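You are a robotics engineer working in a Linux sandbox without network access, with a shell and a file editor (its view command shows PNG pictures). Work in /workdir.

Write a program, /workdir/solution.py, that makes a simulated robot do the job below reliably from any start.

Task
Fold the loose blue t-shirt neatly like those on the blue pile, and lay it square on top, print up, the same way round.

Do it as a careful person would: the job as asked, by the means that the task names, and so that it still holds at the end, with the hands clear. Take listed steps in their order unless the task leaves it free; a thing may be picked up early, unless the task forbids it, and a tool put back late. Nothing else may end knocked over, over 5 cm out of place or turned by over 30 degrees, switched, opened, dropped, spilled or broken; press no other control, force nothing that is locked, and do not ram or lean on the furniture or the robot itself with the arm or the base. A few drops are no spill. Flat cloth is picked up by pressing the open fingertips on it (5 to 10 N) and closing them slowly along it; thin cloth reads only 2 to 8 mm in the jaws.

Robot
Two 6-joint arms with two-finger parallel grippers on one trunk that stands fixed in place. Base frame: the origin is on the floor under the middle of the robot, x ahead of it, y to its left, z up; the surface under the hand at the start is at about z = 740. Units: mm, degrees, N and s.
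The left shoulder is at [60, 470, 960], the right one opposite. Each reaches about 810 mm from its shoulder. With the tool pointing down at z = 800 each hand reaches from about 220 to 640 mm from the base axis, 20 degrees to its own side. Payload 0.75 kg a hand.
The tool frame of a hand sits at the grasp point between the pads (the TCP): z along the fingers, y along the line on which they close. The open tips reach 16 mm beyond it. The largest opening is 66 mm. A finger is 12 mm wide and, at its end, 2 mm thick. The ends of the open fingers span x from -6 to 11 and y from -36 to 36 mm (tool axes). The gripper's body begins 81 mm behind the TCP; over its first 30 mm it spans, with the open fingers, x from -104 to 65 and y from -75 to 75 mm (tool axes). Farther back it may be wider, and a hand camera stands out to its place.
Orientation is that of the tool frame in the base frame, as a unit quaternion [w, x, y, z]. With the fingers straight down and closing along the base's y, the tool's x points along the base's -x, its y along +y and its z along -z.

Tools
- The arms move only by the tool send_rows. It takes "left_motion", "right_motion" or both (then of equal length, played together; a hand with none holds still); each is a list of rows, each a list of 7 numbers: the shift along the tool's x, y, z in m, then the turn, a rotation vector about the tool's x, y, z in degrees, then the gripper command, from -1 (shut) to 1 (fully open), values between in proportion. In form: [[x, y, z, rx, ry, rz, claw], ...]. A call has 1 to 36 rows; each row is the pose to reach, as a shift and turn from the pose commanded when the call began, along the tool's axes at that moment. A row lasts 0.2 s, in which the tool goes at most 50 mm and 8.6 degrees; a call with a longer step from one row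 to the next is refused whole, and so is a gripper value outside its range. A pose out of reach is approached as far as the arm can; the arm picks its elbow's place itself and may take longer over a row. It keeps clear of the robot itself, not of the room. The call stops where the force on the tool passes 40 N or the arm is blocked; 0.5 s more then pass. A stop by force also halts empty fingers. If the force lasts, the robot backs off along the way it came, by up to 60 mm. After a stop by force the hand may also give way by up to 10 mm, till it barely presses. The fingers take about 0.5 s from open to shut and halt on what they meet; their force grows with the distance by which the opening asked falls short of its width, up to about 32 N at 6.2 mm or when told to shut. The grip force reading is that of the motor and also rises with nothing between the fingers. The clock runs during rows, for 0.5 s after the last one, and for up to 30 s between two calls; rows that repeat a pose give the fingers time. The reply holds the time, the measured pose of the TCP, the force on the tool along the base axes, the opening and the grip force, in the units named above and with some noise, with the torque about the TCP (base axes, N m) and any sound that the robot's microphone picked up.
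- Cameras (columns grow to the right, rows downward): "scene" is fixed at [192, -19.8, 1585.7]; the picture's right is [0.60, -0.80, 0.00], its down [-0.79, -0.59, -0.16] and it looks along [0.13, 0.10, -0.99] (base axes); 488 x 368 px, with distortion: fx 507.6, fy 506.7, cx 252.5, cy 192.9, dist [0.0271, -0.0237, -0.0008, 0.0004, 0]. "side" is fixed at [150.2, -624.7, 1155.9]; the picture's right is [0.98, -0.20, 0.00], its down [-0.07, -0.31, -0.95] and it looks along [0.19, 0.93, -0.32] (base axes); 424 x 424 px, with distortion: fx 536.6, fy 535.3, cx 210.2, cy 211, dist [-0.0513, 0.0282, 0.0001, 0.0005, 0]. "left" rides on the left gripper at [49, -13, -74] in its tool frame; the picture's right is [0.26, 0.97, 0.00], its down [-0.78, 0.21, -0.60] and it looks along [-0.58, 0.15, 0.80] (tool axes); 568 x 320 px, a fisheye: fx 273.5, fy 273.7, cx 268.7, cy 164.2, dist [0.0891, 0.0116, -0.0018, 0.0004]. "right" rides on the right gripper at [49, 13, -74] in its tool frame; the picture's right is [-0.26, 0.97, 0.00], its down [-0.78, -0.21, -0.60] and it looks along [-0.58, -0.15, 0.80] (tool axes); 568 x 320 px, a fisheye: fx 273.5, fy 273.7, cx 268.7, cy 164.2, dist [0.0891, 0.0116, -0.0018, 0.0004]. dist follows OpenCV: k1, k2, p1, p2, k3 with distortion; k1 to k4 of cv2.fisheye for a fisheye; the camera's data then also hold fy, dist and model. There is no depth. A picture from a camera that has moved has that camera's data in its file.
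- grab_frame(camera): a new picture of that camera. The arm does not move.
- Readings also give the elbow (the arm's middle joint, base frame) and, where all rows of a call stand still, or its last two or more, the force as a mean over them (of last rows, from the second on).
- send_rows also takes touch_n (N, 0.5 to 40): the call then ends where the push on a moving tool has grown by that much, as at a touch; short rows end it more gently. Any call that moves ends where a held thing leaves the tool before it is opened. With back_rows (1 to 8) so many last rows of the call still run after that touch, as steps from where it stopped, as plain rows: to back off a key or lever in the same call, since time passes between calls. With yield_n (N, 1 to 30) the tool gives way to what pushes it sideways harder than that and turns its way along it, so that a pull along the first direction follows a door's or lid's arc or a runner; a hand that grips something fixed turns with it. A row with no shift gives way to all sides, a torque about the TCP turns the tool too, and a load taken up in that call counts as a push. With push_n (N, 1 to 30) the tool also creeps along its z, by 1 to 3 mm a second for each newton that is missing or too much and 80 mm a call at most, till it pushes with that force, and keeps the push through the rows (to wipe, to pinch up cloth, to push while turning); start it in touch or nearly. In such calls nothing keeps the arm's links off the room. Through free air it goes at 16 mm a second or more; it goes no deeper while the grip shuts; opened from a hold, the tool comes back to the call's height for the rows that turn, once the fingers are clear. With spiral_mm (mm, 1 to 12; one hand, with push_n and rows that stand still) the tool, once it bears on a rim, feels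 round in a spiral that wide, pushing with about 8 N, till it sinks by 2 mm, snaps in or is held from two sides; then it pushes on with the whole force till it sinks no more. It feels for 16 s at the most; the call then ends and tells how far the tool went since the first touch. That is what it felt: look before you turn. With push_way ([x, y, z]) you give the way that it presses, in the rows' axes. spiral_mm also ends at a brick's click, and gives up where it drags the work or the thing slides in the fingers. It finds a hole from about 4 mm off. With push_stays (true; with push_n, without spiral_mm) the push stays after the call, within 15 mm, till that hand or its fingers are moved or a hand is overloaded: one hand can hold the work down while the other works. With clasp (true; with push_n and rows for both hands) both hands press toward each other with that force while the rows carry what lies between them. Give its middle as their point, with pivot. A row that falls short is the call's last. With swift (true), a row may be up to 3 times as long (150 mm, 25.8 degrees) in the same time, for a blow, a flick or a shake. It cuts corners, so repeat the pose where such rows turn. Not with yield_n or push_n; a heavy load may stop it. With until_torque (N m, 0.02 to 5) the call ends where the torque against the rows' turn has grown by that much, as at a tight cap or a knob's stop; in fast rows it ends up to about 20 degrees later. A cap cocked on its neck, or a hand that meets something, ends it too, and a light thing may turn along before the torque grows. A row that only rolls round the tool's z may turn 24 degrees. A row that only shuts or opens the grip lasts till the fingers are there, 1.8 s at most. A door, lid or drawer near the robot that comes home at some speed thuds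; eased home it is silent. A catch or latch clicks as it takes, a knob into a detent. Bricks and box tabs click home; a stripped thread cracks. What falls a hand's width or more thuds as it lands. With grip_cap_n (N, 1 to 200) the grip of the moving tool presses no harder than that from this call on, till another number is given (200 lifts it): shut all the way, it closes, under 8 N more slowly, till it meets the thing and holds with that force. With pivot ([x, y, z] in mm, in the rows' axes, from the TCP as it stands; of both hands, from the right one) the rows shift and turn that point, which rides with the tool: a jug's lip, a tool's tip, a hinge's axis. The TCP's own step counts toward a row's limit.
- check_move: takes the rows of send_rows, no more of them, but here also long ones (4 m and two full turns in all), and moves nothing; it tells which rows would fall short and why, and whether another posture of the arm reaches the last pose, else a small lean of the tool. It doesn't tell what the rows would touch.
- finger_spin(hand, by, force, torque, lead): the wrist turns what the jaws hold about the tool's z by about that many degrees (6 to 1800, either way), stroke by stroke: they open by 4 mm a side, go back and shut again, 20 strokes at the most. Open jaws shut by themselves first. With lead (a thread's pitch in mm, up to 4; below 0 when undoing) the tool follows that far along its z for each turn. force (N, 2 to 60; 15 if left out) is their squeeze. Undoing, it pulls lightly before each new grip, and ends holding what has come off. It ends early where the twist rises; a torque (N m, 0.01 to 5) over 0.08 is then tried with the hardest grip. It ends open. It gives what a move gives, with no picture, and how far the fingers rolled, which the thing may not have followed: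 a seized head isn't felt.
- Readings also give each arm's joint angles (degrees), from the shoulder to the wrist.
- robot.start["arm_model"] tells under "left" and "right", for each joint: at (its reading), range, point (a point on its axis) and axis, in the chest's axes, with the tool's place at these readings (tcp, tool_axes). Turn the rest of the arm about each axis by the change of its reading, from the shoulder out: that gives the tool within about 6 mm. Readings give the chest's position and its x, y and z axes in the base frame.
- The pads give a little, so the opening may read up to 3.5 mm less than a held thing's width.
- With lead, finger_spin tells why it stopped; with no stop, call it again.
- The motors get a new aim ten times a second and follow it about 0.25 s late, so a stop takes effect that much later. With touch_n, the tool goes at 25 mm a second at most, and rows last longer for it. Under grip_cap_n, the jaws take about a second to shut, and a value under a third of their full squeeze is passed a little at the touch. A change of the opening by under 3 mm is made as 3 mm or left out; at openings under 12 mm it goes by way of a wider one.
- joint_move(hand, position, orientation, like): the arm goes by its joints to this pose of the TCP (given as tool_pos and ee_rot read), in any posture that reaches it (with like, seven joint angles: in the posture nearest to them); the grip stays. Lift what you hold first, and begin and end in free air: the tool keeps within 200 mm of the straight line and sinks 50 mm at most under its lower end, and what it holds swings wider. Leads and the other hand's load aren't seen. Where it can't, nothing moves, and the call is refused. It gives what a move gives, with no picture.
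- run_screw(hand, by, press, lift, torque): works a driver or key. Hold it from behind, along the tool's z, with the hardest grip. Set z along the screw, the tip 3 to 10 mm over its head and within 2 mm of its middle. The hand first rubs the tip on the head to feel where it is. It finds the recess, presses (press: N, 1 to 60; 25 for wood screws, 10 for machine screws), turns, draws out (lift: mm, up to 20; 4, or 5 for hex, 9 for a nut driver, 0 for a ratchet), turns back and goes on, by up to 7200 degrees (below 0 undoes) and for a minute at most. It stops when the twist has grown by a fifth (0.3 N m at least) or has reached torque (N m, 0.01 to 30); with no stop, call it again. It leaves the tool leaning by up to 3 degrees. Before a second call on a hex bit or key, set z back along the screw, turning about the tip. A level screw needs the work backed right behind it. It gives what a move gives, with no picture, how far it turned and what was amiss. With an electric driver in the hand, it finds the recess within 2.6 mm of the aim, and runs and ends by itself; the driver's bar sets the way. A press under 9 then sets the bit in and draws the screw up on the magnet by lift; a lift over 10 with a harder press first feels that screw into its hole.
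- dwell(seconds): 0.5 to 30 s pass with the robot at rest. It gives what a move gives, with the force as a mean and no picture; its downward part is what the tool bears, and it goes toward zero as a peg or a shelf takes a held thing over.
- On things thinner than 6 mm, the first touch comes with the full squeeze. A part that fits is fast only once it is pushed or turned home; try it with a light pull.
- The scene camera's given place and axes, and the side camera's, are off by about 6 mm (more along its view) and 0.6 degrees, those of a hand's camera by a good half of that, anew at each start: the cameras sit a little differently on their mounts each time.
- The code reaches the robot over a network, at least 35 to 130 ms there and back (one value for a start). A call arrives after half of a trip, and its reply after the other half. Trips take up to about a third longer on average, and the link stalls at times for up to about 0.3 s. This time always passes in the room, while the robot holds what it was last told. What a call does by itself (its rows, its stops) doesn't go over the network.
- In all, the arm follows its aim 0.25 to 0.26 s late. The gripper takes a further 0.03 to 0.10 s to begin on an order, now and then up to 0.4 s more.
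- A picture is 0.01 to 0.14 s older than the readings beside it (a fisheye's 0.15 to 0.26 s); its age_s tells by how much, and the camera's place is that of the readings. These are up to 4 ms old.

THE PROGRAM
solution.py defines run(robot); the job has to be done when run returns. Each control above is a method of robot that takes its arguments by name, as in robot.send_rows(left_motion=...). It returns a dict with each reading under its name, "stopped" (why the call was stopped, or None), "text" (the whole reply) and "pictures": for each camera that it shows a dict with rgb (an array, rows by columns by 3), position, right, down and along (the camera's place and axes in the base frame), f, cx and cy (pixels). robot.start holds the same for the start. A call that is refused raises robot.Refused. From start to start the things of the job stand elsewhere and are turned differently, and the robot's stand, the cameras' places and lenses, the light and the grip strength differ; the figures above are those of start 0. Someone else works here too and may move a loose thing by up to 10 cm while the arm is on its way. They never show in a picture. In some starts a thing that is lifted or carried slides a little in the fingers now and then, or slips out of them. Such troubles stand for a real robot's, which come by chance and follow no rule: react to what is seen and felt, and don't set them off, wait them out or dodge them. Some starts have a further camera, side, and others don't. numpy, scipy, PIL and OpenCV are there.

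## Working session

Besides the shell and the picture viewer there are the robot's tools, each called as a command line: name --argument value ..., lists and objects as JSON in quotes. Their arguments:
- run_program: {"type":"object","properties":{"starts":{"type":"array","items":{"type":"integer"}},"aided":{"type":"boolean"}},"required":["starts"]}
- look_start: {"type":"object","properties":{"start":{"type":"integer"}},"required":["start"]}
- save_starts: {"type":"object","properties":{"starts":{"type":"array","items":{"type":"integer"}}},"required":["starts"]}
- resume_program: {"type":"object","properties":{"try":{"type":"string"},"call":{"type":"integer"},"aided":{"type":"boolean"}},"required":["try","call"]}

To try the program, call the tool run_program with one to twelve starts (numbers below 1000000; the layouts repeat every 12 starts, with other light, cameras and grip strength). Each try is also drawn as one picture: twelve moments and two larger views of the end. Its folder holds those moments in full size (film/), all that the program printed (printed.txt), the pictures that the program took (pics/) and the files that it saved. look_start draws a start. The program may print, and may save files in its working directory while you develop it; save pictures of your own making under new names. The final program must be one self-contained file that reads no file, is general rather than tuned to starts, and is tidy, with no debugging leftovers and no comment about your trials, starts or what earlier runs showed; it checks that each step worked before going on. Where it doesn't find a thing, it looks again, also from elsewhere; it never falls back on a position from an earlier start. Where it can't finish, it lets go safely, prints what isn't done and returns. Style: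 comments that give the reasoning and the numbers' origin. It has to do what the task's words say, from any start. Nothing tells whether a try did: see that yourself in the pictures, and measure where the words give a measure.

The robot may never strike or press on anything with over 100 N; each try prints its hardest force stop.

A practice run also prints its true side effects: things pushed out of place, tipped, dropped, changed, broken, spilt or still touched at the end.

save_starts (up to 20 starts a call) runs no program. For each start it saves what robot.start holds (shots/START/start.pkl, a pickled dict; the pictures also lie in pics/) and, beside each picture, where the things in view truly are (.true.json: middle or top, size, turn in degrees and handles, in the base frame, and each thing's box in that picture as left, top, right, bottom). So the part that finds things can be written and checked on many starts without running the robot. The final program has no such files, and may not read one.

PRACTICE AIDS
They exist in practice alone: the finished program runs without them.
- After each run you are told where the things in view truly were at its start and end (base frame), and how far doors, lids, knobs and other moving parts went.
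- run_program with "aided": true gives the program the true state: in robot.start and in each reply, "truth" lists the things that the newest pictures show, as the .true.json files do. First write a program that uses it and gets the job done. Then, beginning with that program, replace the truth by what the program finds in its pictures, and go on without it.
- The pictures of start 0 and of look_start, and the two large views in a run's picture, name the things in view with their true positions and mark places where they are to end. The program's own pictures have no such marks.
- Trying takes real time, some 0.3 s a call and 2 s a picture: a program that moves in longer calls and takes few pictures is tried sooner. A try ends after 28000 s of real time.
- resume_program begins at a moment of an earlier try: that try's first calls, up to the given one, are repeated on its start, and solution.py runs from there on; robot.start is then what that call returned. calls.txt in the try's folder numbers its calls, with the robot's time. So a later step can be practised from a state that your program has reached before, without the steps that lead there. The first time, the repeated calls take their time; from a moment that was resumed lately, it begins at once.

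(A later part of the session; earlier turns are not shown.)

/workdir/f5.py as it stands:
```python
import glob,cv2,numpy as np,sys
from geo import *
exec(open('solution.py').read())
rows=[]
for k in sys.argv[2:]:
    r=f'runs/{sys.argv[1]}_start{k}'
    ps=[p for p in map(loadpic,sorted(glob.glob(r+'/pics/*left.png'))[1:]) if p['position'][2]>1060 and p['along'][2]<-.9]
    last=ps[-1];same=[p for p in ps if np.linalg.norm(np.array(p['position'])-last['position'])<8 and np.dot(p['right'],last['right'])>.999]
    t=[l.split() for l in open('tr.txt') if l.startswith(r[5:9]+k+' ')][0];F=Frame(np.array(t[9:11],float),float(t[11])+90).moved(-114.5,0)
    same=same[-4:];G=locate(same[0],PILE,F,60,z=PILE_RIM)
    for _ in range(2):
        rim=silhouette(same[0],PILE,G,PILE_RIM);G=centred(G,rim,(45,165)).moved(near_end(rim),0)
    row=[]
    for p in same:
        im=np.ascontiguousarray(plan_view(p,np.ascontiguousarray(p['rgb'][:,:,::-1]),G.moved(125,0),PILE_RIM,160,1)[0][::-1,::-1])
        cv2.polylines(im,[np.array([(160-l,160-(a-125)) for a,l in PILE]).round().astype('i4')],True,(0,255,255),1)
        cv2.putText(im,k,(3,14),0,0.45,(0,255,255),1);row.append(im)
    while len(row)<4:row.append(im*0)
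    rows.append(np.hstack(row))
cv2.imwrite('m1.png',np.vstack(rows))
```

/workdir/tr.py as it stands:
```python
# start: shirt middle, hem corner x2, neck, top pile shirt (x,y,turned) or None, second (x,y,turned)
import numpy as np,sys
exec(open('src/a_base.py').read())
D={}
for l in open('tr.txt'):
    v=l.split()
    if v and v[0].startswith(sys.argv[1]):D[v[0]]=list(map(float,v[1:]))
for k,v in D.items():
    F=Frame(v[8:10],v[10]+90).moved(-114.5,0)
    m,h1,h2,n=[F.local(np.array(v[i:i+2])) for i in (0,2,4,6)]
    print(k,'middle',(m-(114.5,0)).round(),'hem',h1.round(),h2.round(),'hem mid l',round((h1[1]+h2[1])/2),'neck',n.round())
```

run_program --starts '[240,241,242,243,244,245,246,247,248,249,250,251]' --aided false

```text
start 240: the program ran to its end; ended at 205 s after 144 calls; force stops 0; side effects: none; picture: runs/101_start240/film.png
truly, at the start (base frame, mm): blue t-shirt middle [457.0, -1.0, 742.0], its own corners (two of the hem, then the upper outer ends) [[304.0, -242.0, 742.0], [180.0, 67.0, 742.0], [469.0, 276.0, 743.0], [657.0, -192.0, 743.0]], the middle of its top edge [645.0, 75.0, 742.0], 100% lying open; folded blue t-shirt middle [363.0, 419.0, 792.0], turned -88.0 degrees; folded blue t-shirt middle [376.0, 420.0, 771.0], turned -87.0 degrees
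truly, at the end (base frame, mm): blue t-shirt middle [348.0, 424.0, 816.0], its own corners (two of the hem, then the upper outer ends) [[427.0, 494.0, 808.0], [441.0, 358.0, 808.0], [390.0, 423.0, 807.0], [349.0, 424.0, 807.0]], the middle of its top edge [453.0, 441.0, 804.0], 25% lying open; folded blue t-shirt middle [363.0, 419.0, 792.0], turned -88.0 degrees; folded blue t-shirt middle [376.0, 420.0, 771.0], turned -87.0 degrees; folded blue t-shirt middle [369.0, 423.0, 750.0], turned -90.0 degrees

start 241: the program ran to its end; ended at 207 s after 146 calls; force stops 0; side effects: none; picture: runs/101_start241/film.png
truly, at the start (base frame, mm): blue t-shirt middle [432.0, 63.0, 742.0], its own corners (two of the hem, then the upper outer ends) [[191.0, -89.0, 742.0], [211.0, 243.0, 742.0], [562.0, 308.0, 743.0], [532.0, -195.0, 743.0]], the middle of its top edge [635.0, 51.0, 742.0], 100% lying open; folded blue t-shirt middle [373.0, 536.0, 792.0], turned -116.0 degrees; folded blue t-shirt middle [379.0, 533.0, 771.0], turned -115.0 degrees; folded blue t-shirt middle [376.0, 541.0, 750.0], turned -117.0 degrees
truly, at the end (base frame, mm): blue t-shirt middle [364.0, 540.0, 815.0], its own corners (two of the hem, then the upper outer ends) [[468.0, 572.0, 809.0], [417.0, 422.0, 809.0], [388.0, 520.0, 813.0], [362.0, 554.0, 811.0]], the middle of its top edge [466.0, 498.0, 804.0], 29% lying open; folded blue t-shirt middle [379.0, 533.0, 771.0], turned -115.0 degrees; folded blue t-shirt middle [376.0, 541.0, 750.0], turned -117.0 degrees

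start 242: the program ran to its end; ended at 237 s after 159 calls; force stops 0; side effects: none; picture: runs/101_start242/film.png
truly, at the start (base frame, mm): blue t-shirt middle [458.0, 93.0, 742.0], its own corners (two of the hem, then the upper outer ends) [[243.0, -95.0, 742.0], [212.0, 237.0, 742.0], [549.0, 355.0, 743.0], [596.0, -148.0, 743.0]], the middle of its top edge [660.0, 112.0, 742.0], 100% lying open; folded blue t-shirt middle [398.0, 500.0, 792.0], turned -115.0 degrees; folded blue t-shirt middle [405.0, 496.0, 771.0], turned -113.0 degrees; folded blue t-shirt middle [401.0, 506.0, 750.0], turned -116.0 degrees
truly, at the end (base frame, mm): blue t-shirt middle [389.0, 497.0, 814.0], its own corners (two of the hem, then the upper outer ends) [[488.0, 501.0, 812.0], [440.0, 400.0, 808.0], [429.0, 497.0, 811.0], [401.0, 484.0, 807.0]], the middle of its top edge [492.0, 452.0, 805.0], 28% lying open; folded blue t-shirt middle [403.0, 498.0, 792.0], turned -115.0 degrees; folded blue t-shirt middle [407.0, 496.0, 771.0], turned -114.0 degrees; folded blue t-shirt middle [403.0, 505.0, 750.0], turned -116.0 degrees

start 243: the program ran to its end; ended at 194 s after 142 calls; force stops 0; side effects: none; picture: runs/101_start243/film.png
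truly, at the start (base frame, mm): blue t-shirt middle [438.0, 28.0, 742.0], its own corners (two of the hem, then the upper outer ends) [[197.0, -123.0, 742.0], [218.0, 209.0, 742.0], [569.0, 273.0, 743.0], [537.0, -231.0, 743.0]], the middle of its top edge [641.0, 16.0, 742.0], 100% lying open; folded blue t-shirt middle [375.0, 505.0, 792.0], turned -114.0 degrees; folded blue t-shirt middle [382.0, 501.0, 771.0], turned -113.0 degrees
truly, at the end (base frame, mm): blue t-shirt middle [378.0, 502.0, 816.0], its own corners (two of the hem, then the upper outer ends) [[482.0, 523.0, 811.0], [439.0, 392.0, 806.0], [407.0, 518.0, 812.0], [390.0, 480.0, 807.0]], the middle of its top edge [468.0, 444.0, 810.0], 26% lying open; folded blue t-shirt middle [378.0, 505.0, 792.0], turned -114.0 degrees; folded blue t-shirt middle [382.0, 501.0, 771.0], turned -113.0 degrees; folded blue t-shirt middle [379.0, 510.0, 750.0], turned -116.0 degrees

start 244: the program ran to its end; ended at 213 s after 145 calls; force stops 0; side effects: none; picture: runs/101_start244/film.png
truly, at the start (base frame, mm): blue t-shirt middle [451.0, 41.0, 742.0], its own corners (two of the hem, then the upper outer ends) [[212.0, -115.0, 742.0], [228.0, 218.0, 742.0], [578.0, 287.0, 743.0], [554.0, -217.0, 743.0]], the middle of its top edge [654.0, 31.0, 742.0], 100% lying open; folded blue t-shirt middle [339.0, 468.0, 792.0], turned -106.0 degrees; folded blue t-shirt middle [347.0, 460.0, 771.0], turned -105.0 degrees; folded blue t-shirt middle [342.0, 469.0, 750.0], turned -108.0 degrees
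truly, at the end (base frame, mm): blue t-shirt middle [324.0, 467.0, 816.0], its own corners (two of the hem, then the upper outer ends) [[424.0, 513.0, 811.0], [385.0, 366.0, 808.0], [377.0, 505.0, 833.0], [347.0, 447.0, 814.0]], the middle of its top edge [429.0, 423.0, 804.0], 27% lying open; folded blue t-shirt middle [341.0, 468.0, 792.0], turned -106.0 degrees; folded blue t-shirt middle [348.0, 460.0, 771.0], turned -105.0 degrees; folded blue t-shirt middle [343.0, 468.0, 750.0], turned -108.0 degrees

start 245: the program ran to its end; ended at 208 s after 152 calls; force stops 0; side effects: none; picture: runs/101_start245/film.png
truly, at the start (base frame, mm): blue t-shirt middle [446.0, -66.0, 742.0], its own corners (two of the hem, then the upper outer ends) [[228.0, -250.0, 742.0], [202.0, 82.0, 742.0], [541.0, 194.0, 743.0], [580.0, -308.0, 743.0]], the middle of its top edge [648.0, -50.0, 742.0], 100% lying open; folded blue t-shirt middle [395.0, 393.0, 792.0], turned -90.0 degrees; folded blue t-shirt middle [407.0, 392.0, 771.0], turned -89.0 degrees; folded blue t-shirt middle [399.0, 396.0, 750.0], turned -92.0 degrees
truly, at the end (base frame, mm): blue t-shirt middle [395.0, 395.0, 817.0], its own corners (two of the hem, then the upper outer ends) [[487.0, 460.0, 807.0], [485.0, 326.0, 808.0], [426.0, 427.0, 807.0], [425.0, 373.0, 811.0]], the middle of its top edge [506.0, 404.0, 810.0], 25% lying open; folded blue t-shirt middle [396.0, 393.0, 792.0], turned -90.0 degrees; folded blue t-shirt middle [408.0, 392.0, 771.0], turned -89.0 degrees; folded blue t-shirt middle [399.0, 396.0, 750.0], turned -92.0 degrees

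start 246: the program ran to its end; ended at 209 s after 137 calls; force stops 0; side effects: none; picture: runs/101_start246/film.png
truly, at the start (base frame, mm): blue t-shirt middle [444.0, -66.0, 742.0], its own corners (two of the hem, then the upper outer ends) [[216.0, -238.0, 742.0], [209.0, 95.0, 742.0], [553.0, 189.0, 743.0], [565.0, -316.0, 743.0]], the middle of its top edge [647.0, -61.0, 742.0], 100% lying open
truly, at the end (base frame, mm): blue t-shirt middle [392.0, 491.0, 815.0], its own corners (two of the hem, then the upper outer ends) [[452.0, 594.0, 809.0], [499.0, 469.0, 807.0], [397.0, 492.0, 807.0], [426.0, 466.0, 815.0]], the middle of its top edge [491.0, 527.0, 808.0], 27% lying open; folded blue t-shirt middle [399.0, 496.0, 792.0], turned -70.0 degrees; folded blue t-shirt middle [409.0, 496.0, 771.0], turned -69.0 degrees; folded blue t-shirt middle [402.0, 501.0, 750.0], turned -72.0 degrees

start 247: the program ran to its end; ended at 178 s after 125 calls; force stops 0; side effects: none; picture: runs/101_start247/film.png
truly, at the start (base frame, mm): blue t-shirt middle [430.0, 40.0, 742.0], its own corners (two of the hem, then the upper outer ends) [[189.0, -111.0, 742.0], [210.0, 221.0, 742.0], [561.0, 285.0, 743.0], [528.0, -219.0, 743.0]], the middle of its top edge [633.0, 28.0, 742.0], 100% lying open; folded blue t-shirt middle [377.0, 409.0, 792.0], turned -80.0 degrees; folded blue t-shirt middle [389.0, 415.0, 771.0], turned -79.0 degrees; folded blue t-shirt middle [382.0, 419.0, 750.0], turned -82.0 degrees
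truly, at the end (base frame, mm): blue t-shirt middle [374.0, 412.0, 816.0], its own corners (two of the hem, then the upper outer ends) [[450.0, 495.0, 808.0], [483.0, 360.0, 809.0], [404.0, 438.0, 813.0], [374.0, 392.0, 807.0]], the middle of its top edge [478.0, 440.0, 808.0], 26% lying open; folded blue t-shirt middle [377.0, 409.0, 792.0], turned -80.0 degrees; folded blue t-shirt middle [389.0, 415.0, 771.0], turned -79.0 degrees; folded blue t-shirt middle [382.0, 419.0, 750.0], turned -82.0 degrees

start 248: the program ran to its end; ended at 191 s after 133 calls; force stops 0; side effects: none; picture: runs/101_start248/film.png
truly, at the start (base frame, mm): blue t-shirt middle [428.0, -39.0, 742.0], its own corners (two of the hem, then the upper outer ends) [[206.0, -217.0, 742.0], [188.0, 115.0, 742.0], [530.0, 219.0, 743.0], [556.0, -285.0, 743.0]], the middle of its top edge [631.0, -28.0, 742.0], 100% lying open; folded blue t-shirt middle [408.0, 385.0, 792.0], turned -68.0 degrees; folded blue t-shirt middle [419.0, 384.0, 771.0], turned -67.0 degrees
truly, at the end (base frame, mm): blue t-shirt middle [402.0, 385.0, 816.0], its own corners (two of the hem, then the upper outer ends) [[455.0, 498.0, 809.0], [514.0, 352.0, 808.0], [414.0, 387.0, 807.0], [426.0, 365.0, 815.0]], the middle of its top edge [505.0, 418.0, 807.0], 28% lying open; folded blue t-shirt middle [408.0, 385.0, 792.0], turned -68.0 degrees; folded blue t-shirt middle [419.0, 384.0, 771.0], turned -67.0 degrees; folded blue t-shirt middle [411.0, 389.0, 750.0], turned -70.0 degrees

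start 249: the program ran to its end; ended at 205 s after 132 calls; force stops 0; side effects: none; picture: runs/101_start249/film.png
truly, at the start (base frame, mm): blue t-shirt middle [451.0, 53.0, 742.0], its own corners (two of the hem, then the upper outer ends) [[223.0, -119.0, 742.0], [216.0, 214.0, 742.0], [560.0, 308.0, 743.0], [572.0, -197.0, 742.0]], the middle of its top edge [654.0, 58.0, 742.0], 100% lying open; folded blue t-shirt middle [388.0, 442.0, 792.0], turned -78.0 degrees; folded blue t-shirt middle [400.0, 447.0, 771.0], turned -77.0 degrees; folded blue t-shirt middle [393.0, 452.0, 750.0], turned -80.0 degrees
truly, at the end (base frame, mm): blue t-shirt middle [373.0, 437.0, 815.0], its own corners (two of the hem, then the upper outer ends) [[456.0, 495.0, 814.0], [469.0, 390.0, 808.0], [389.0, 464.0, 818.0], [378.0, 440.0, 807.0]], the middle of its top edge [482.0, 453.0, 804.0], 27% lying open; folded blue t-shirt middle [395.0, 443.0, 792.0], turned -78.0 degrees; folded blue t-shirt middle [406.0, 448.0, 771.0], turned -77.0 degrees; folded blue t-shirt middle [398.0, 453.0, 750.0], turned -80.0 degrees

start 250: the program ran to its end; ended at 188 s after 127 calls; force stops 0; side effects: none; picture: runs/101_start250/film.png
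truly, at the start (base frame, mm): blue t-shirt middle [460.0, 68.0, 742.0], its own corners (two of the hem, then the upper outer ends) [[231.0, -102.0, 742.0], [226.0, 231.0, 742.0], [569.0, 321.0, 742.0], [579.0, -182.0, 743.0]], the middle of its top edge [663.0, 71.0, 742.0], 100% lying open; folded blue t-shirt middle [371.0, 412.0, 792.0], turned -70.0 degrees; folded blue t-shirt middle [382.0, 412.0, 771.0], turned -68.0 degrees; folded blue t-shirt middle [374.0, 416.0, 750.0], turned -71.0 degrees
truly, at the end (base frame, mm): blue t-shirt middle [365.0, 415.0, 815.0], its own corners (two of the hem, then the upper outer ends) [[419.0, 514.0, 808.0], [477.0, 382.0, 809.0], [390.0, 441.0, 815.0], [378.0, 413.0, 807.0]], the middle of its top edge [468.0, 457.0, 807.0], 27% lying open; folded blue t-shirt middle [372.0, 412.0, 792.0], turned -69.0 degrees; folded blue t-shirt middle [382.0, 412.0, 771.0], turned -68.0 degrees; folded blue t-shirt middle [375.0, 417.0, 750.0], turned -71.0 degrees

start 251: the program ran to its end; ended at 193 s after 134 calls; force stops 0; side effects: none; picture: runs/101_start251/film.png
truly, at the start (base frame, mm): blue t-shirt middle [437.0, 20.0, 742.0], its own corners (two of the hem, then the upper outer ends) [[199.0, -137.0, 742.0], [213.0, 196.0, 742.0], [563.0, 267.0, 743.0], [541.0, -237.0, 743.0]], the middle of its top edge [640.0, 11.0, 742.0], 100% lying open; folded blue t-shirt middle [344.0, 496.0, 792.0], turned -64.0 degrees; folded blue t-shirt middle [354.0, 495.0, 771.0], turned -63.0 degrees; folded blue t-shirt middle [346.0, 497.0, 750.0], turned -66.0 degrees
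truly, at the end (base frame, mm): blue t-shirt middle [337.0, 492.0, 815.0], its own corners (two of the hem, then the upper outer ends) [[389.0, 594.0, 816.0], [456.0, 463.0, 808.0], [343.0, 529.0, 811.0], [356.0, 483.0, 807.0]], the middle of its top edge [437.0, 534.0, 808.0], 27% lying open; folded blue t-shirt middle [345.0, 497.0, 792.0], turned -64.0 degrees; folded blue t-shirt middle [355.0, 495.0, 771.0], turned -63.0 degrees; folded blue t-shirt middle [347.0, 497.0, 750.0], turned -66.0 degrees
```

```bash
cd /workdir; cat >> tr.txt <<'E'
101_240 348 424 427 494 441 358 453 441 363 419 -88
101_241 364 540 468 572 417 422 466 498 373 536 -116
101_242 389 497 488 501 440 400 492 452 403 498 -115
101_243 378 502 482 523 439 392 468 444 378 505 -114
101_244 324 467 424 513 385 366 429 423 341 468 -106
101_245 395 395 487 460 485 326 506 404 396 393 -90
101_246 392 491 452 594 499 469 491 527 399 496 -70
101_247 374 412 450 495 483 360 478 440 377 409 -80
101_248 402 385 455 498 514 352 505 418 408 385 -68
101_249 373 437 456 495 469 390 482 453 395 443 -78
101_250 365 415 419 514 477 382 468 457 372 412 -69
101_251 337 492 389 594 456 463 437 534 345 497 -64
E
python tr.py 101; python e3.py 101; for r in runs/101_*; do echo $r $(cat $r/printed.txt); done; python f6.py 101 | tail -14
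```

```text
101_240 middle [-15.   6.] hem [181.  73.] [190. -64.] hem mid l 5 neck [205.  19.]
101_241 middle [-10.  -0.] hem [184.  74.] [204. -83.] hem mid l -5 neck [215.   7.]
101_242 middle [-12.  -7.] hem [190.  39.] [189. -73.] hem mid l -17 neck [215.  -4.]
101_243 middle [ 1. -3.] hem [202.  59.] [216. -78.] hem mid l -10 neck [222. -19.]
101_244 middle [-16.  -6.] hem [182.  66.] [185. -86.] hem mid l -10 neck [211. -19.]
101_245 middle [-1.  2.] hem [206.  67.] [204. -67.] hem mid l 0 neck [224.  11.]
101_246 middle [-8. -2.] hem [198.  74.] [199. -60.] hem mid l 7 neck [212.  -2.]
101_247 middle [-2.  3.] hem [201.  72.] [210. -67.] hem mid l 3 neck [219.  13.]
101_248 middle [-6.  2.] hem [200.  87.] [200. -70.] hem mid l 8 neck [217.  -6.]
101_249 middle [-23.  -1.] hem [185.  38.] [176. -67.] hem mid l -15 neck [202.  -8.]
101_250 middle [-5.  5.] hem [195.  78.] [202. -66.] hem mid l 6 neck [220.   8.]
101_251 middle [-9. -1.] hem [197.  68.] [199. -79.] hem mid l -6 neck [213.  -7.]
101_start240 near -10.0 left [95, 100, 103] 105.0 right [87, 90, 88] 94.0 width 199.0
101_start241 near -0.0 left [95, 99, 104] 106.0 right [94, 104, 112] 113.0 width 219.0
101_start242 near 4.0 left [80, 87, 90] 91.0 right [98, 99, 100] 101.0 width 192.0
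101_start243 near -4.0 left [86, 94, 97] 97.0 right [100, 107, 112] 112.0 width 209.0
101_start244 near -6.0 left [86, 94, 97] 97.0 right [97, 105, 111] 113.0 width 210.0
101_start245 near 8.0 left [91, 93, 96] 99.0 right [87, 97, 100] 101.0 width 200.0
101_start246 near 4.0 left [88, 95, 105] 108.0 right [96, 100, 99] 101.0 width 209.0
101_start247 near 4.0 left [84, 92, 98] 101.0 right [88, 94, 96] 96.0 width 197.0
101_start248 near -0.0 left [89, 99, 106] 108.0 right [84, 98, 104] 105.0 width 213.0
101_start249 near -4.0 left [93, 92, 91] 95.0 right [94, 102, 109] 110.0 width 205.0
101_start250 near 0.0 left [92, 100, 103] 104.0 right [89, 88, 88] 91.0 width 195.0
101_start251 near -0.0 left [81, 90, 88] 93.0 right [91, 97, 101] 102.0 width 195.0
runs/101_start240
runs/101_start241
runs/101_start242
runs/101_start243
runs/101_start244
runs/101_start245
runs/101_start246
runs/101_start247
runs/101_start248
runs/101_start249
runs/101_start250
runs/101_start251
101_start240 [1.03 0.95 0.9  0.81 0.72 2.  ] [108, 81, 42]
101_start241 [1.01 0.92 0.81 0.66 0.59 2.  ] [111, 98, 64]
101_start242 [1.   0.95 0.85 0.68 0.59 3.  ] [98, 92, 84, 54]
101_start243 [1.08 0.91 0.93 0.85 0.79 2.  ] [116, 108, 72]
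101_start244 [1.09 0.86 0.96 0.86 0.82 2.  ] [135, 93, 63]
101_start245 [1.04 0.78 0.91 0.72 0.77 2.  ] [104, 76, 54]
101_start246 [1.1  0.9  0.89 0.68 0.67 2.  ] [122, 106, 66]
101_start247 [1.09 0.95 0.81 0.71 0.61 2.  ] [132, 114, 84]
101_start248 [1.07 0.86 0.88 0.77 0.77 1.  ] [111, 76]
101_start249 [1.04 0.89 0.98 0.74 0.73 2.  ] [117, 87, 52]
101_start250 [1.03 0.77 0.87 0.79 0.79 1.  ] [84, 50]
101_start251 [1.1  1.05 0.94 0.83 0.78 2.  ] [128, 105, 72]
101 half round over draw1 end n [1.06 0.9  0.89 0.76 0.72 1.92] min [1.   0.77 0.81 0.66 0.59 1.  ] 
```

View /workdir/m.png

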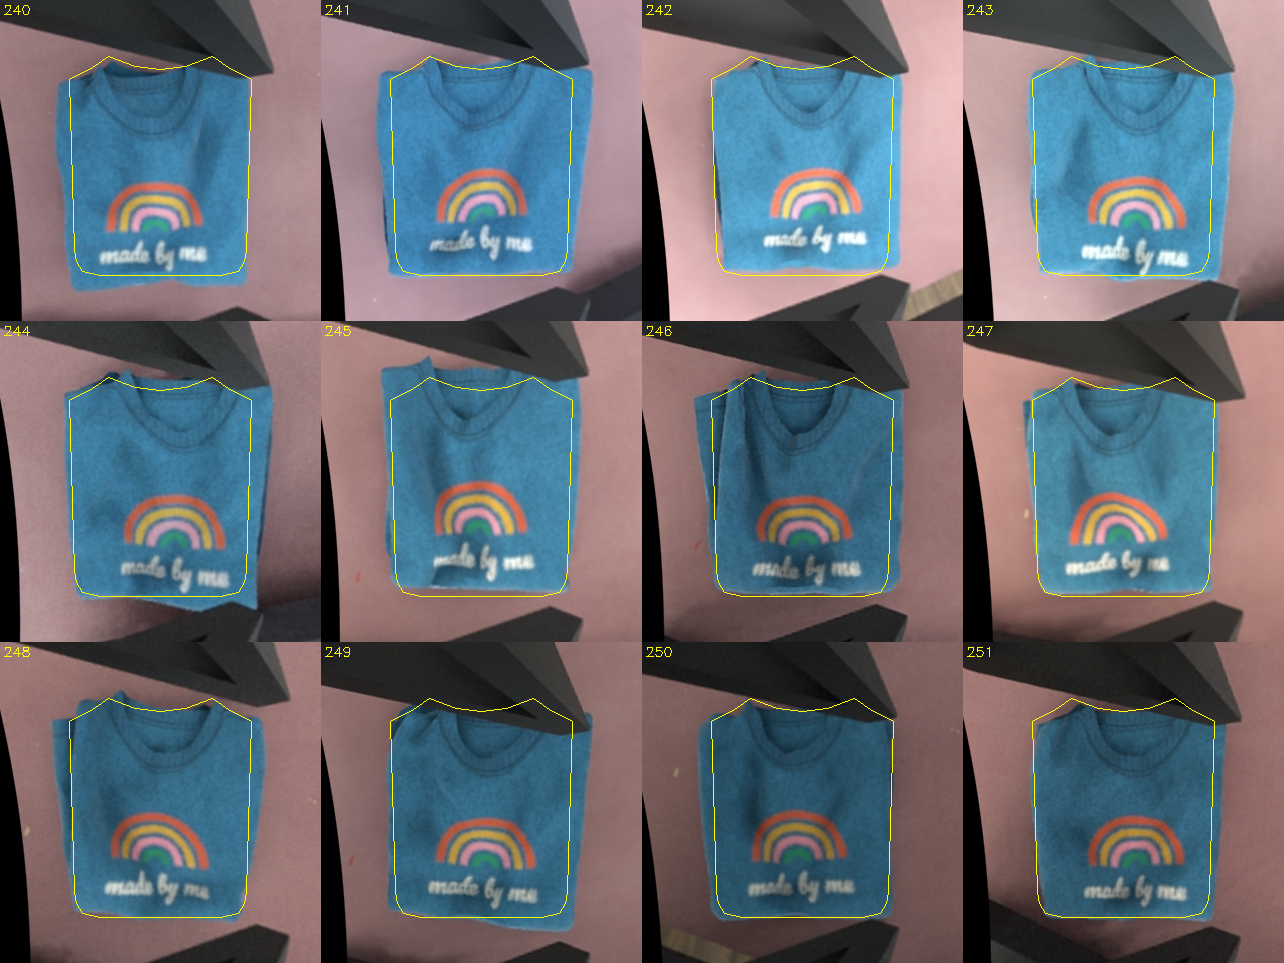

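```bash
cd /workdir; cat z1.py; cat z3.py; ls runs/101_start246 runs/101_start246/film; python f5.py 101 241 244 246 249
```

```text
import glob,cv2,numpy as np,sys
from geo import *
exec(open('solution.py').read())
ims=[]
for k in sys.argv[2:]:
    r=f'runs/{sys.argv[1]}_start{k}'
    ps=[p for p in map(loadpic,sorted(glob.glob(r+'/pics/*left.png'))[1:]) if p['position'][2]>1060 and p['along'][2]<-.9]
    last=ps[-1];same=[p for p in ps if np.linalg.norm(np.array(p['position'])-last['position'])<8 and np.dot(p['right'],last['right'])>.999]
    t=[l.split() for l in open('tr.txt') if l.startswith(r[5:9]+k+' ')][0];F=Frame(np.array(t[9:11],float),float(t[11])+90).moved(-114.5,0)
    for bare in same[:-1]:
        try:G=locate(bare,PILE,F,60,z=PILE_RIM)
        except Trouble:continue
        for _ in range(2):
            rim=silhouette(bare,PILE,G,PILE_RIM);G=centred(G,rim,(45,165)).moved(near_end(rim),0)
        break
    row=[]
    for p,z in ((bare,PILE_RIM),(last,PILE_TOP+10)):
        im=np.ascontiguousarray(plan_view(p,np.ascontiguousarray(p['rgb'][:,:,::-1]),G.moved(115,0),z,140,.5)[0][::-1,::-1])
        for l in range(-120,121,10):cv2.line(im,(280-2*l,0),(280-2*l,8 if l%50 else 16),(0,255,255),1)
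        for a in range(-20,251,10):cv2.line(im,(0,280-2*(a-115)),(8 if a%50 else 16,280-2*(a-115)),(0,255,255),1)
        cv2.putText(im,k,(20,34),0,0.6,(0,255,255),1);row.append(im)
    ims.append(np.vstack(row))
cv2.imwrite('m1.png',np.hstack(ims))
# unaided runs: packet after half fold, at the fold pinch, after turning, after tow, at the end
import glob,cv2,numpy as np,sys
from geo import *
exec(open('dev/solution_091.py').read())
rows=[]
for k in sys.argv[2:]:
    r=f'runs/{sys.argv[1]}_start{k}'
    fs=sorted(glob.glob(r+'/pics/*.png'));fs=[f for f in fs if '/000_' not in f]
    P=[loadpic(f) for f in fs];top=[i for i,(f,p) in enumerate(zip(fs,P)) if 'left' in f and p['position'][2]>1060 and p['along'][2]<-.9]
    sc=[i for i,f in enumerate(fs) if 'scene' in f]
    half=max(i for i in sc if i<top[0]);later=[i for i in sc if i>top[0]]
    t=[l.split() for l in open('tr.txt') if l.startswith(r[5:9]+k+' ')][0];F=Frame(np.array(t[9:11],float),float(t[11])+90).moved(-114.5,0)
    def v(i,G,z,a=115):
        im=np.ascontiguousarray(plan_view(P[i],np.ascontiguousarray(P[i]['rgb'][:,:,::-1]),G.moved(a,0),z,150,1)[0][::-1,::-1])
        cv2.putText(im,k+' '+fs[i].split('/')[-1][:3],(3,14),0,0.45,(0,255,255),1);return im
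    H=locate(P[half],FOLDED,Frame((440,0),180),120,32,TABLE+14)
    R=locate(P[later[2]],FOLDED,F.moved(52,-335),120,32,TABLE+14)
    over=[i for i in top if i>later[3]]
    print(k,[fs[i].split('/')[-1] for i in (half,*later[:3])],H.origin.round(),H.heading)
    rows.append(np.hstack([v(half,H,TABLE+14),v(later[1],H,TABLE+14),v(later[2],R,TABLE+14),v(over[0],F,PILE_TOP+10,160),v(over[-1],F,PILE_TOP+10)]))
cv2.imwrite('m1.png',np.vstack(rows))
runs/101_start246:
calls.txt
film
film.png
pics
printed.txt
solution.py

runs/101_start246/film:
00_0s.png
01_15s.png
02_26s.png
03_36s.png
04_50s.png
05_70s.png
06_83s.png
07_96s.png
08_115s.png
09_138s.png
10_169s.png
11_209s.png
```

View /workdir/m1.png

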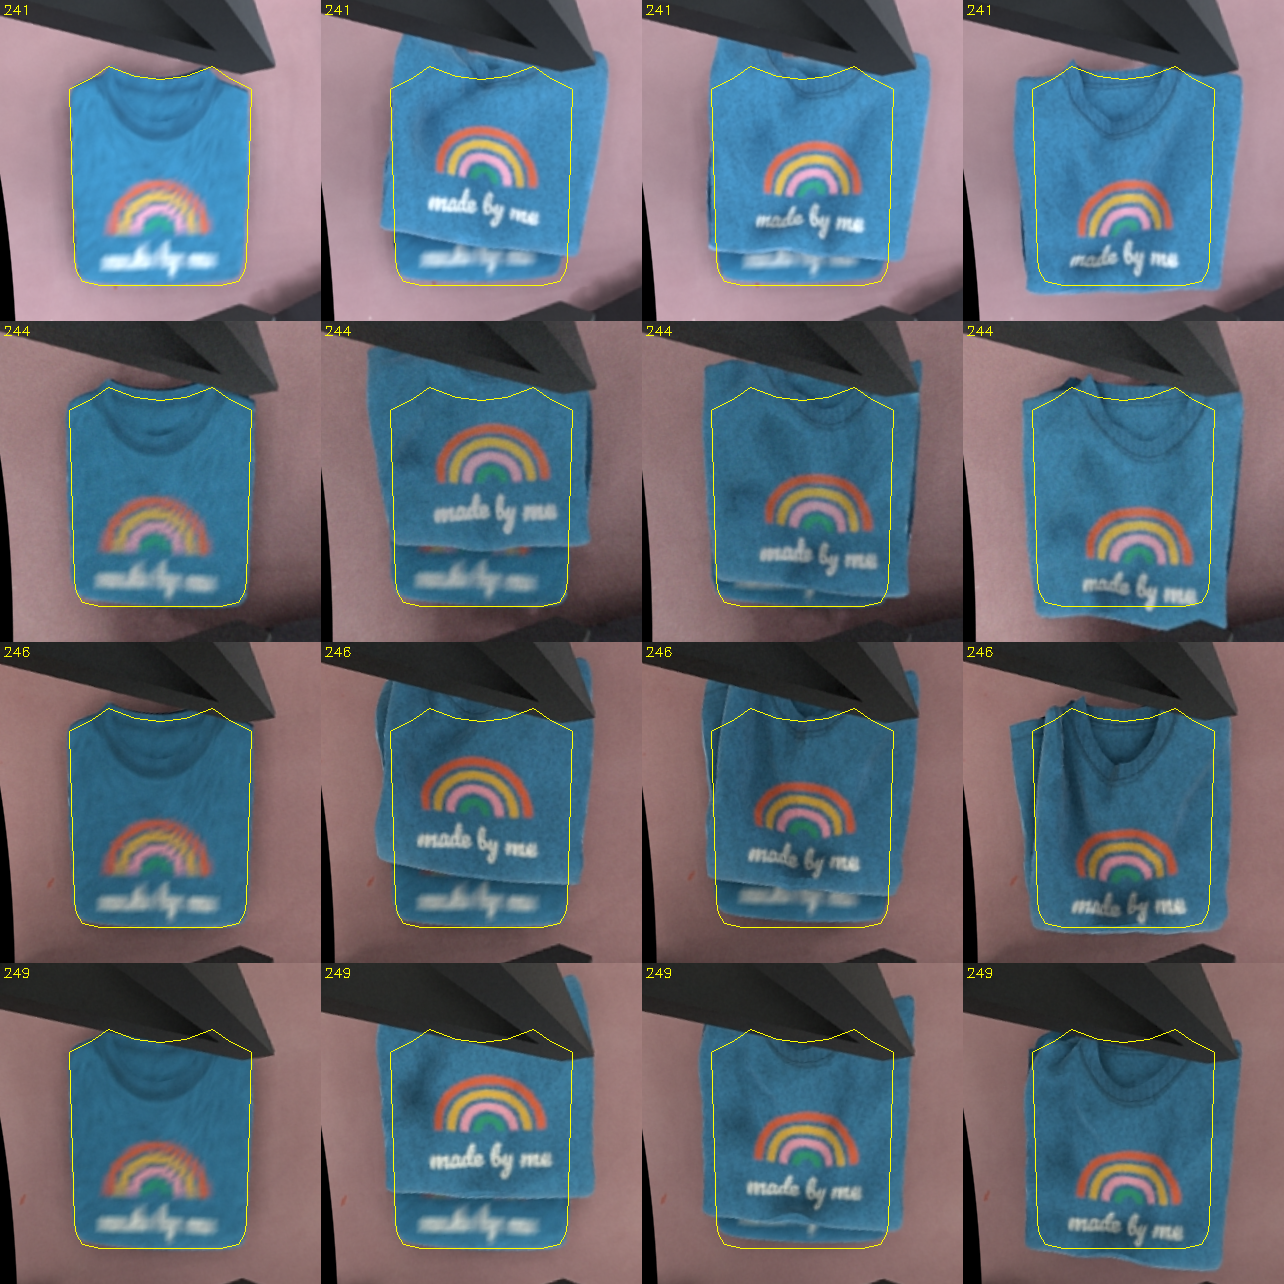

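View /workdir/runs/101_start246/film.png

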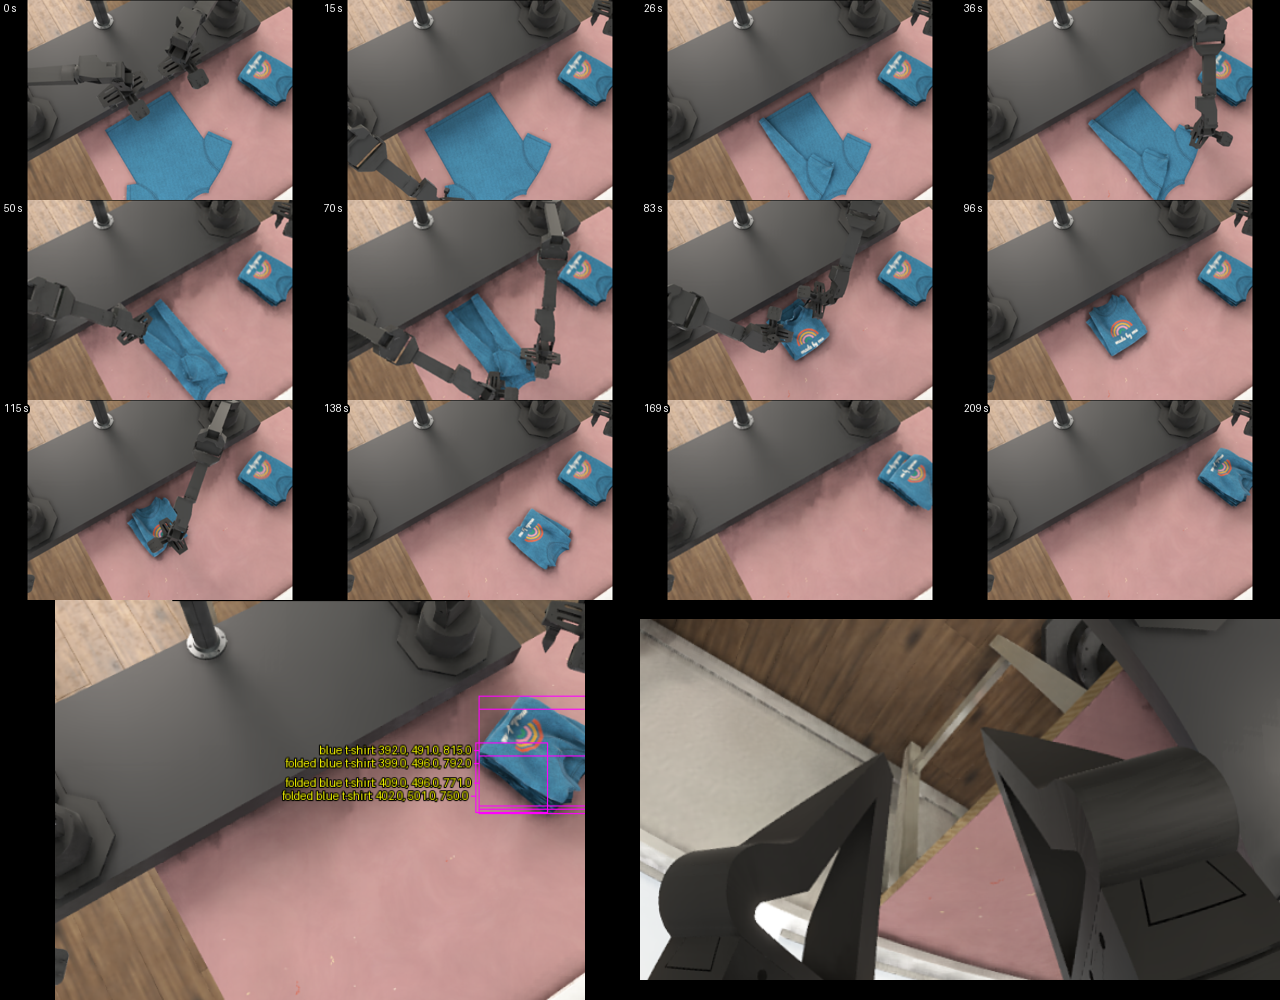

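```bash
cd /workdir; python z1.py 101 244 246 249
```

```text
(no output)
```

View /workdir/m1.png

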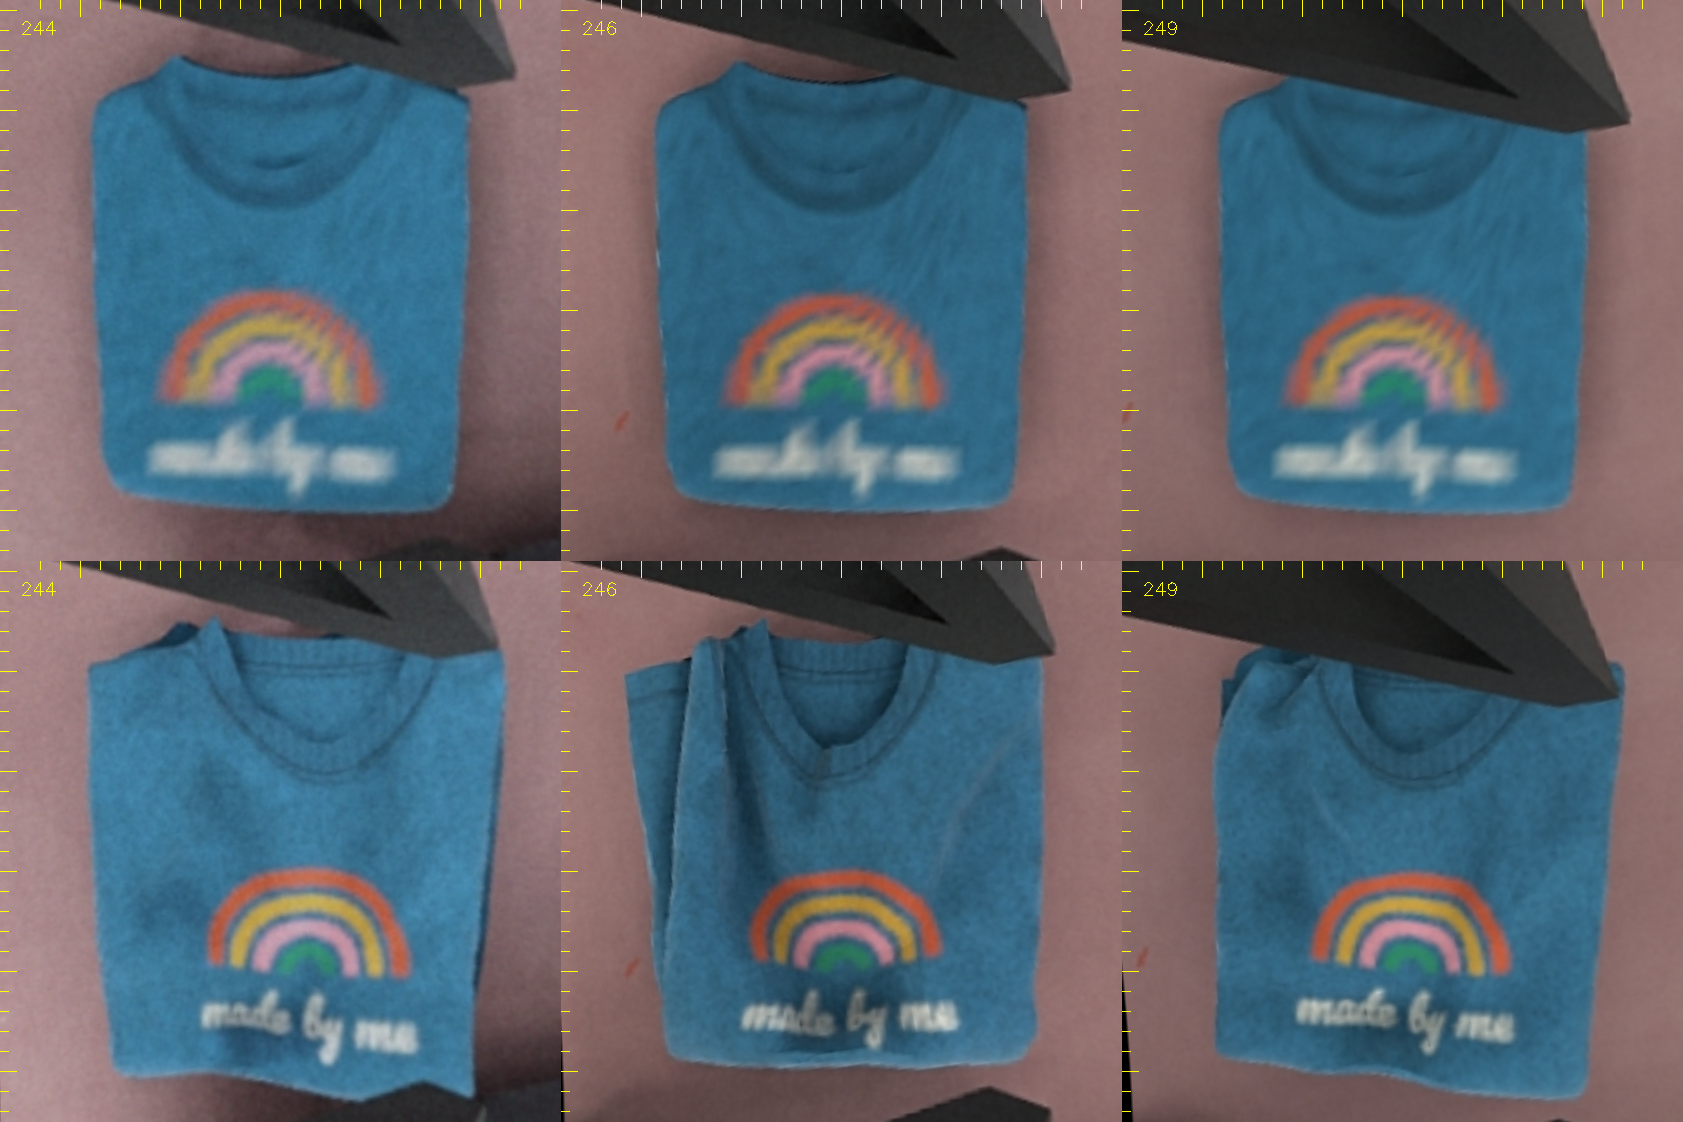

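```bash
cd /workdir; python z1.py 101 248 245 241; cp m1.png m2.png; python z3.py 101 246 248 247 245
```

```text
246 ['082_scene.png', '089_scene.png', '097_scene.png', '105_scene.png'] [411. -39.   0.] 182.0
248 ['085_scene.png', '092_scene.png', '100_scene.png', '108_scene.png'] [409. -27.   0.] 186.5
247 ['061_scene.png', '068_scene.png', '076_scene.png', '085_scene.png'] [437.  22.   0.] 171.0
245 ['093_scene.png', '100_scene.png', '108_scene.png', '116_scene.png'] [432. -42.   0.] 184.0
```

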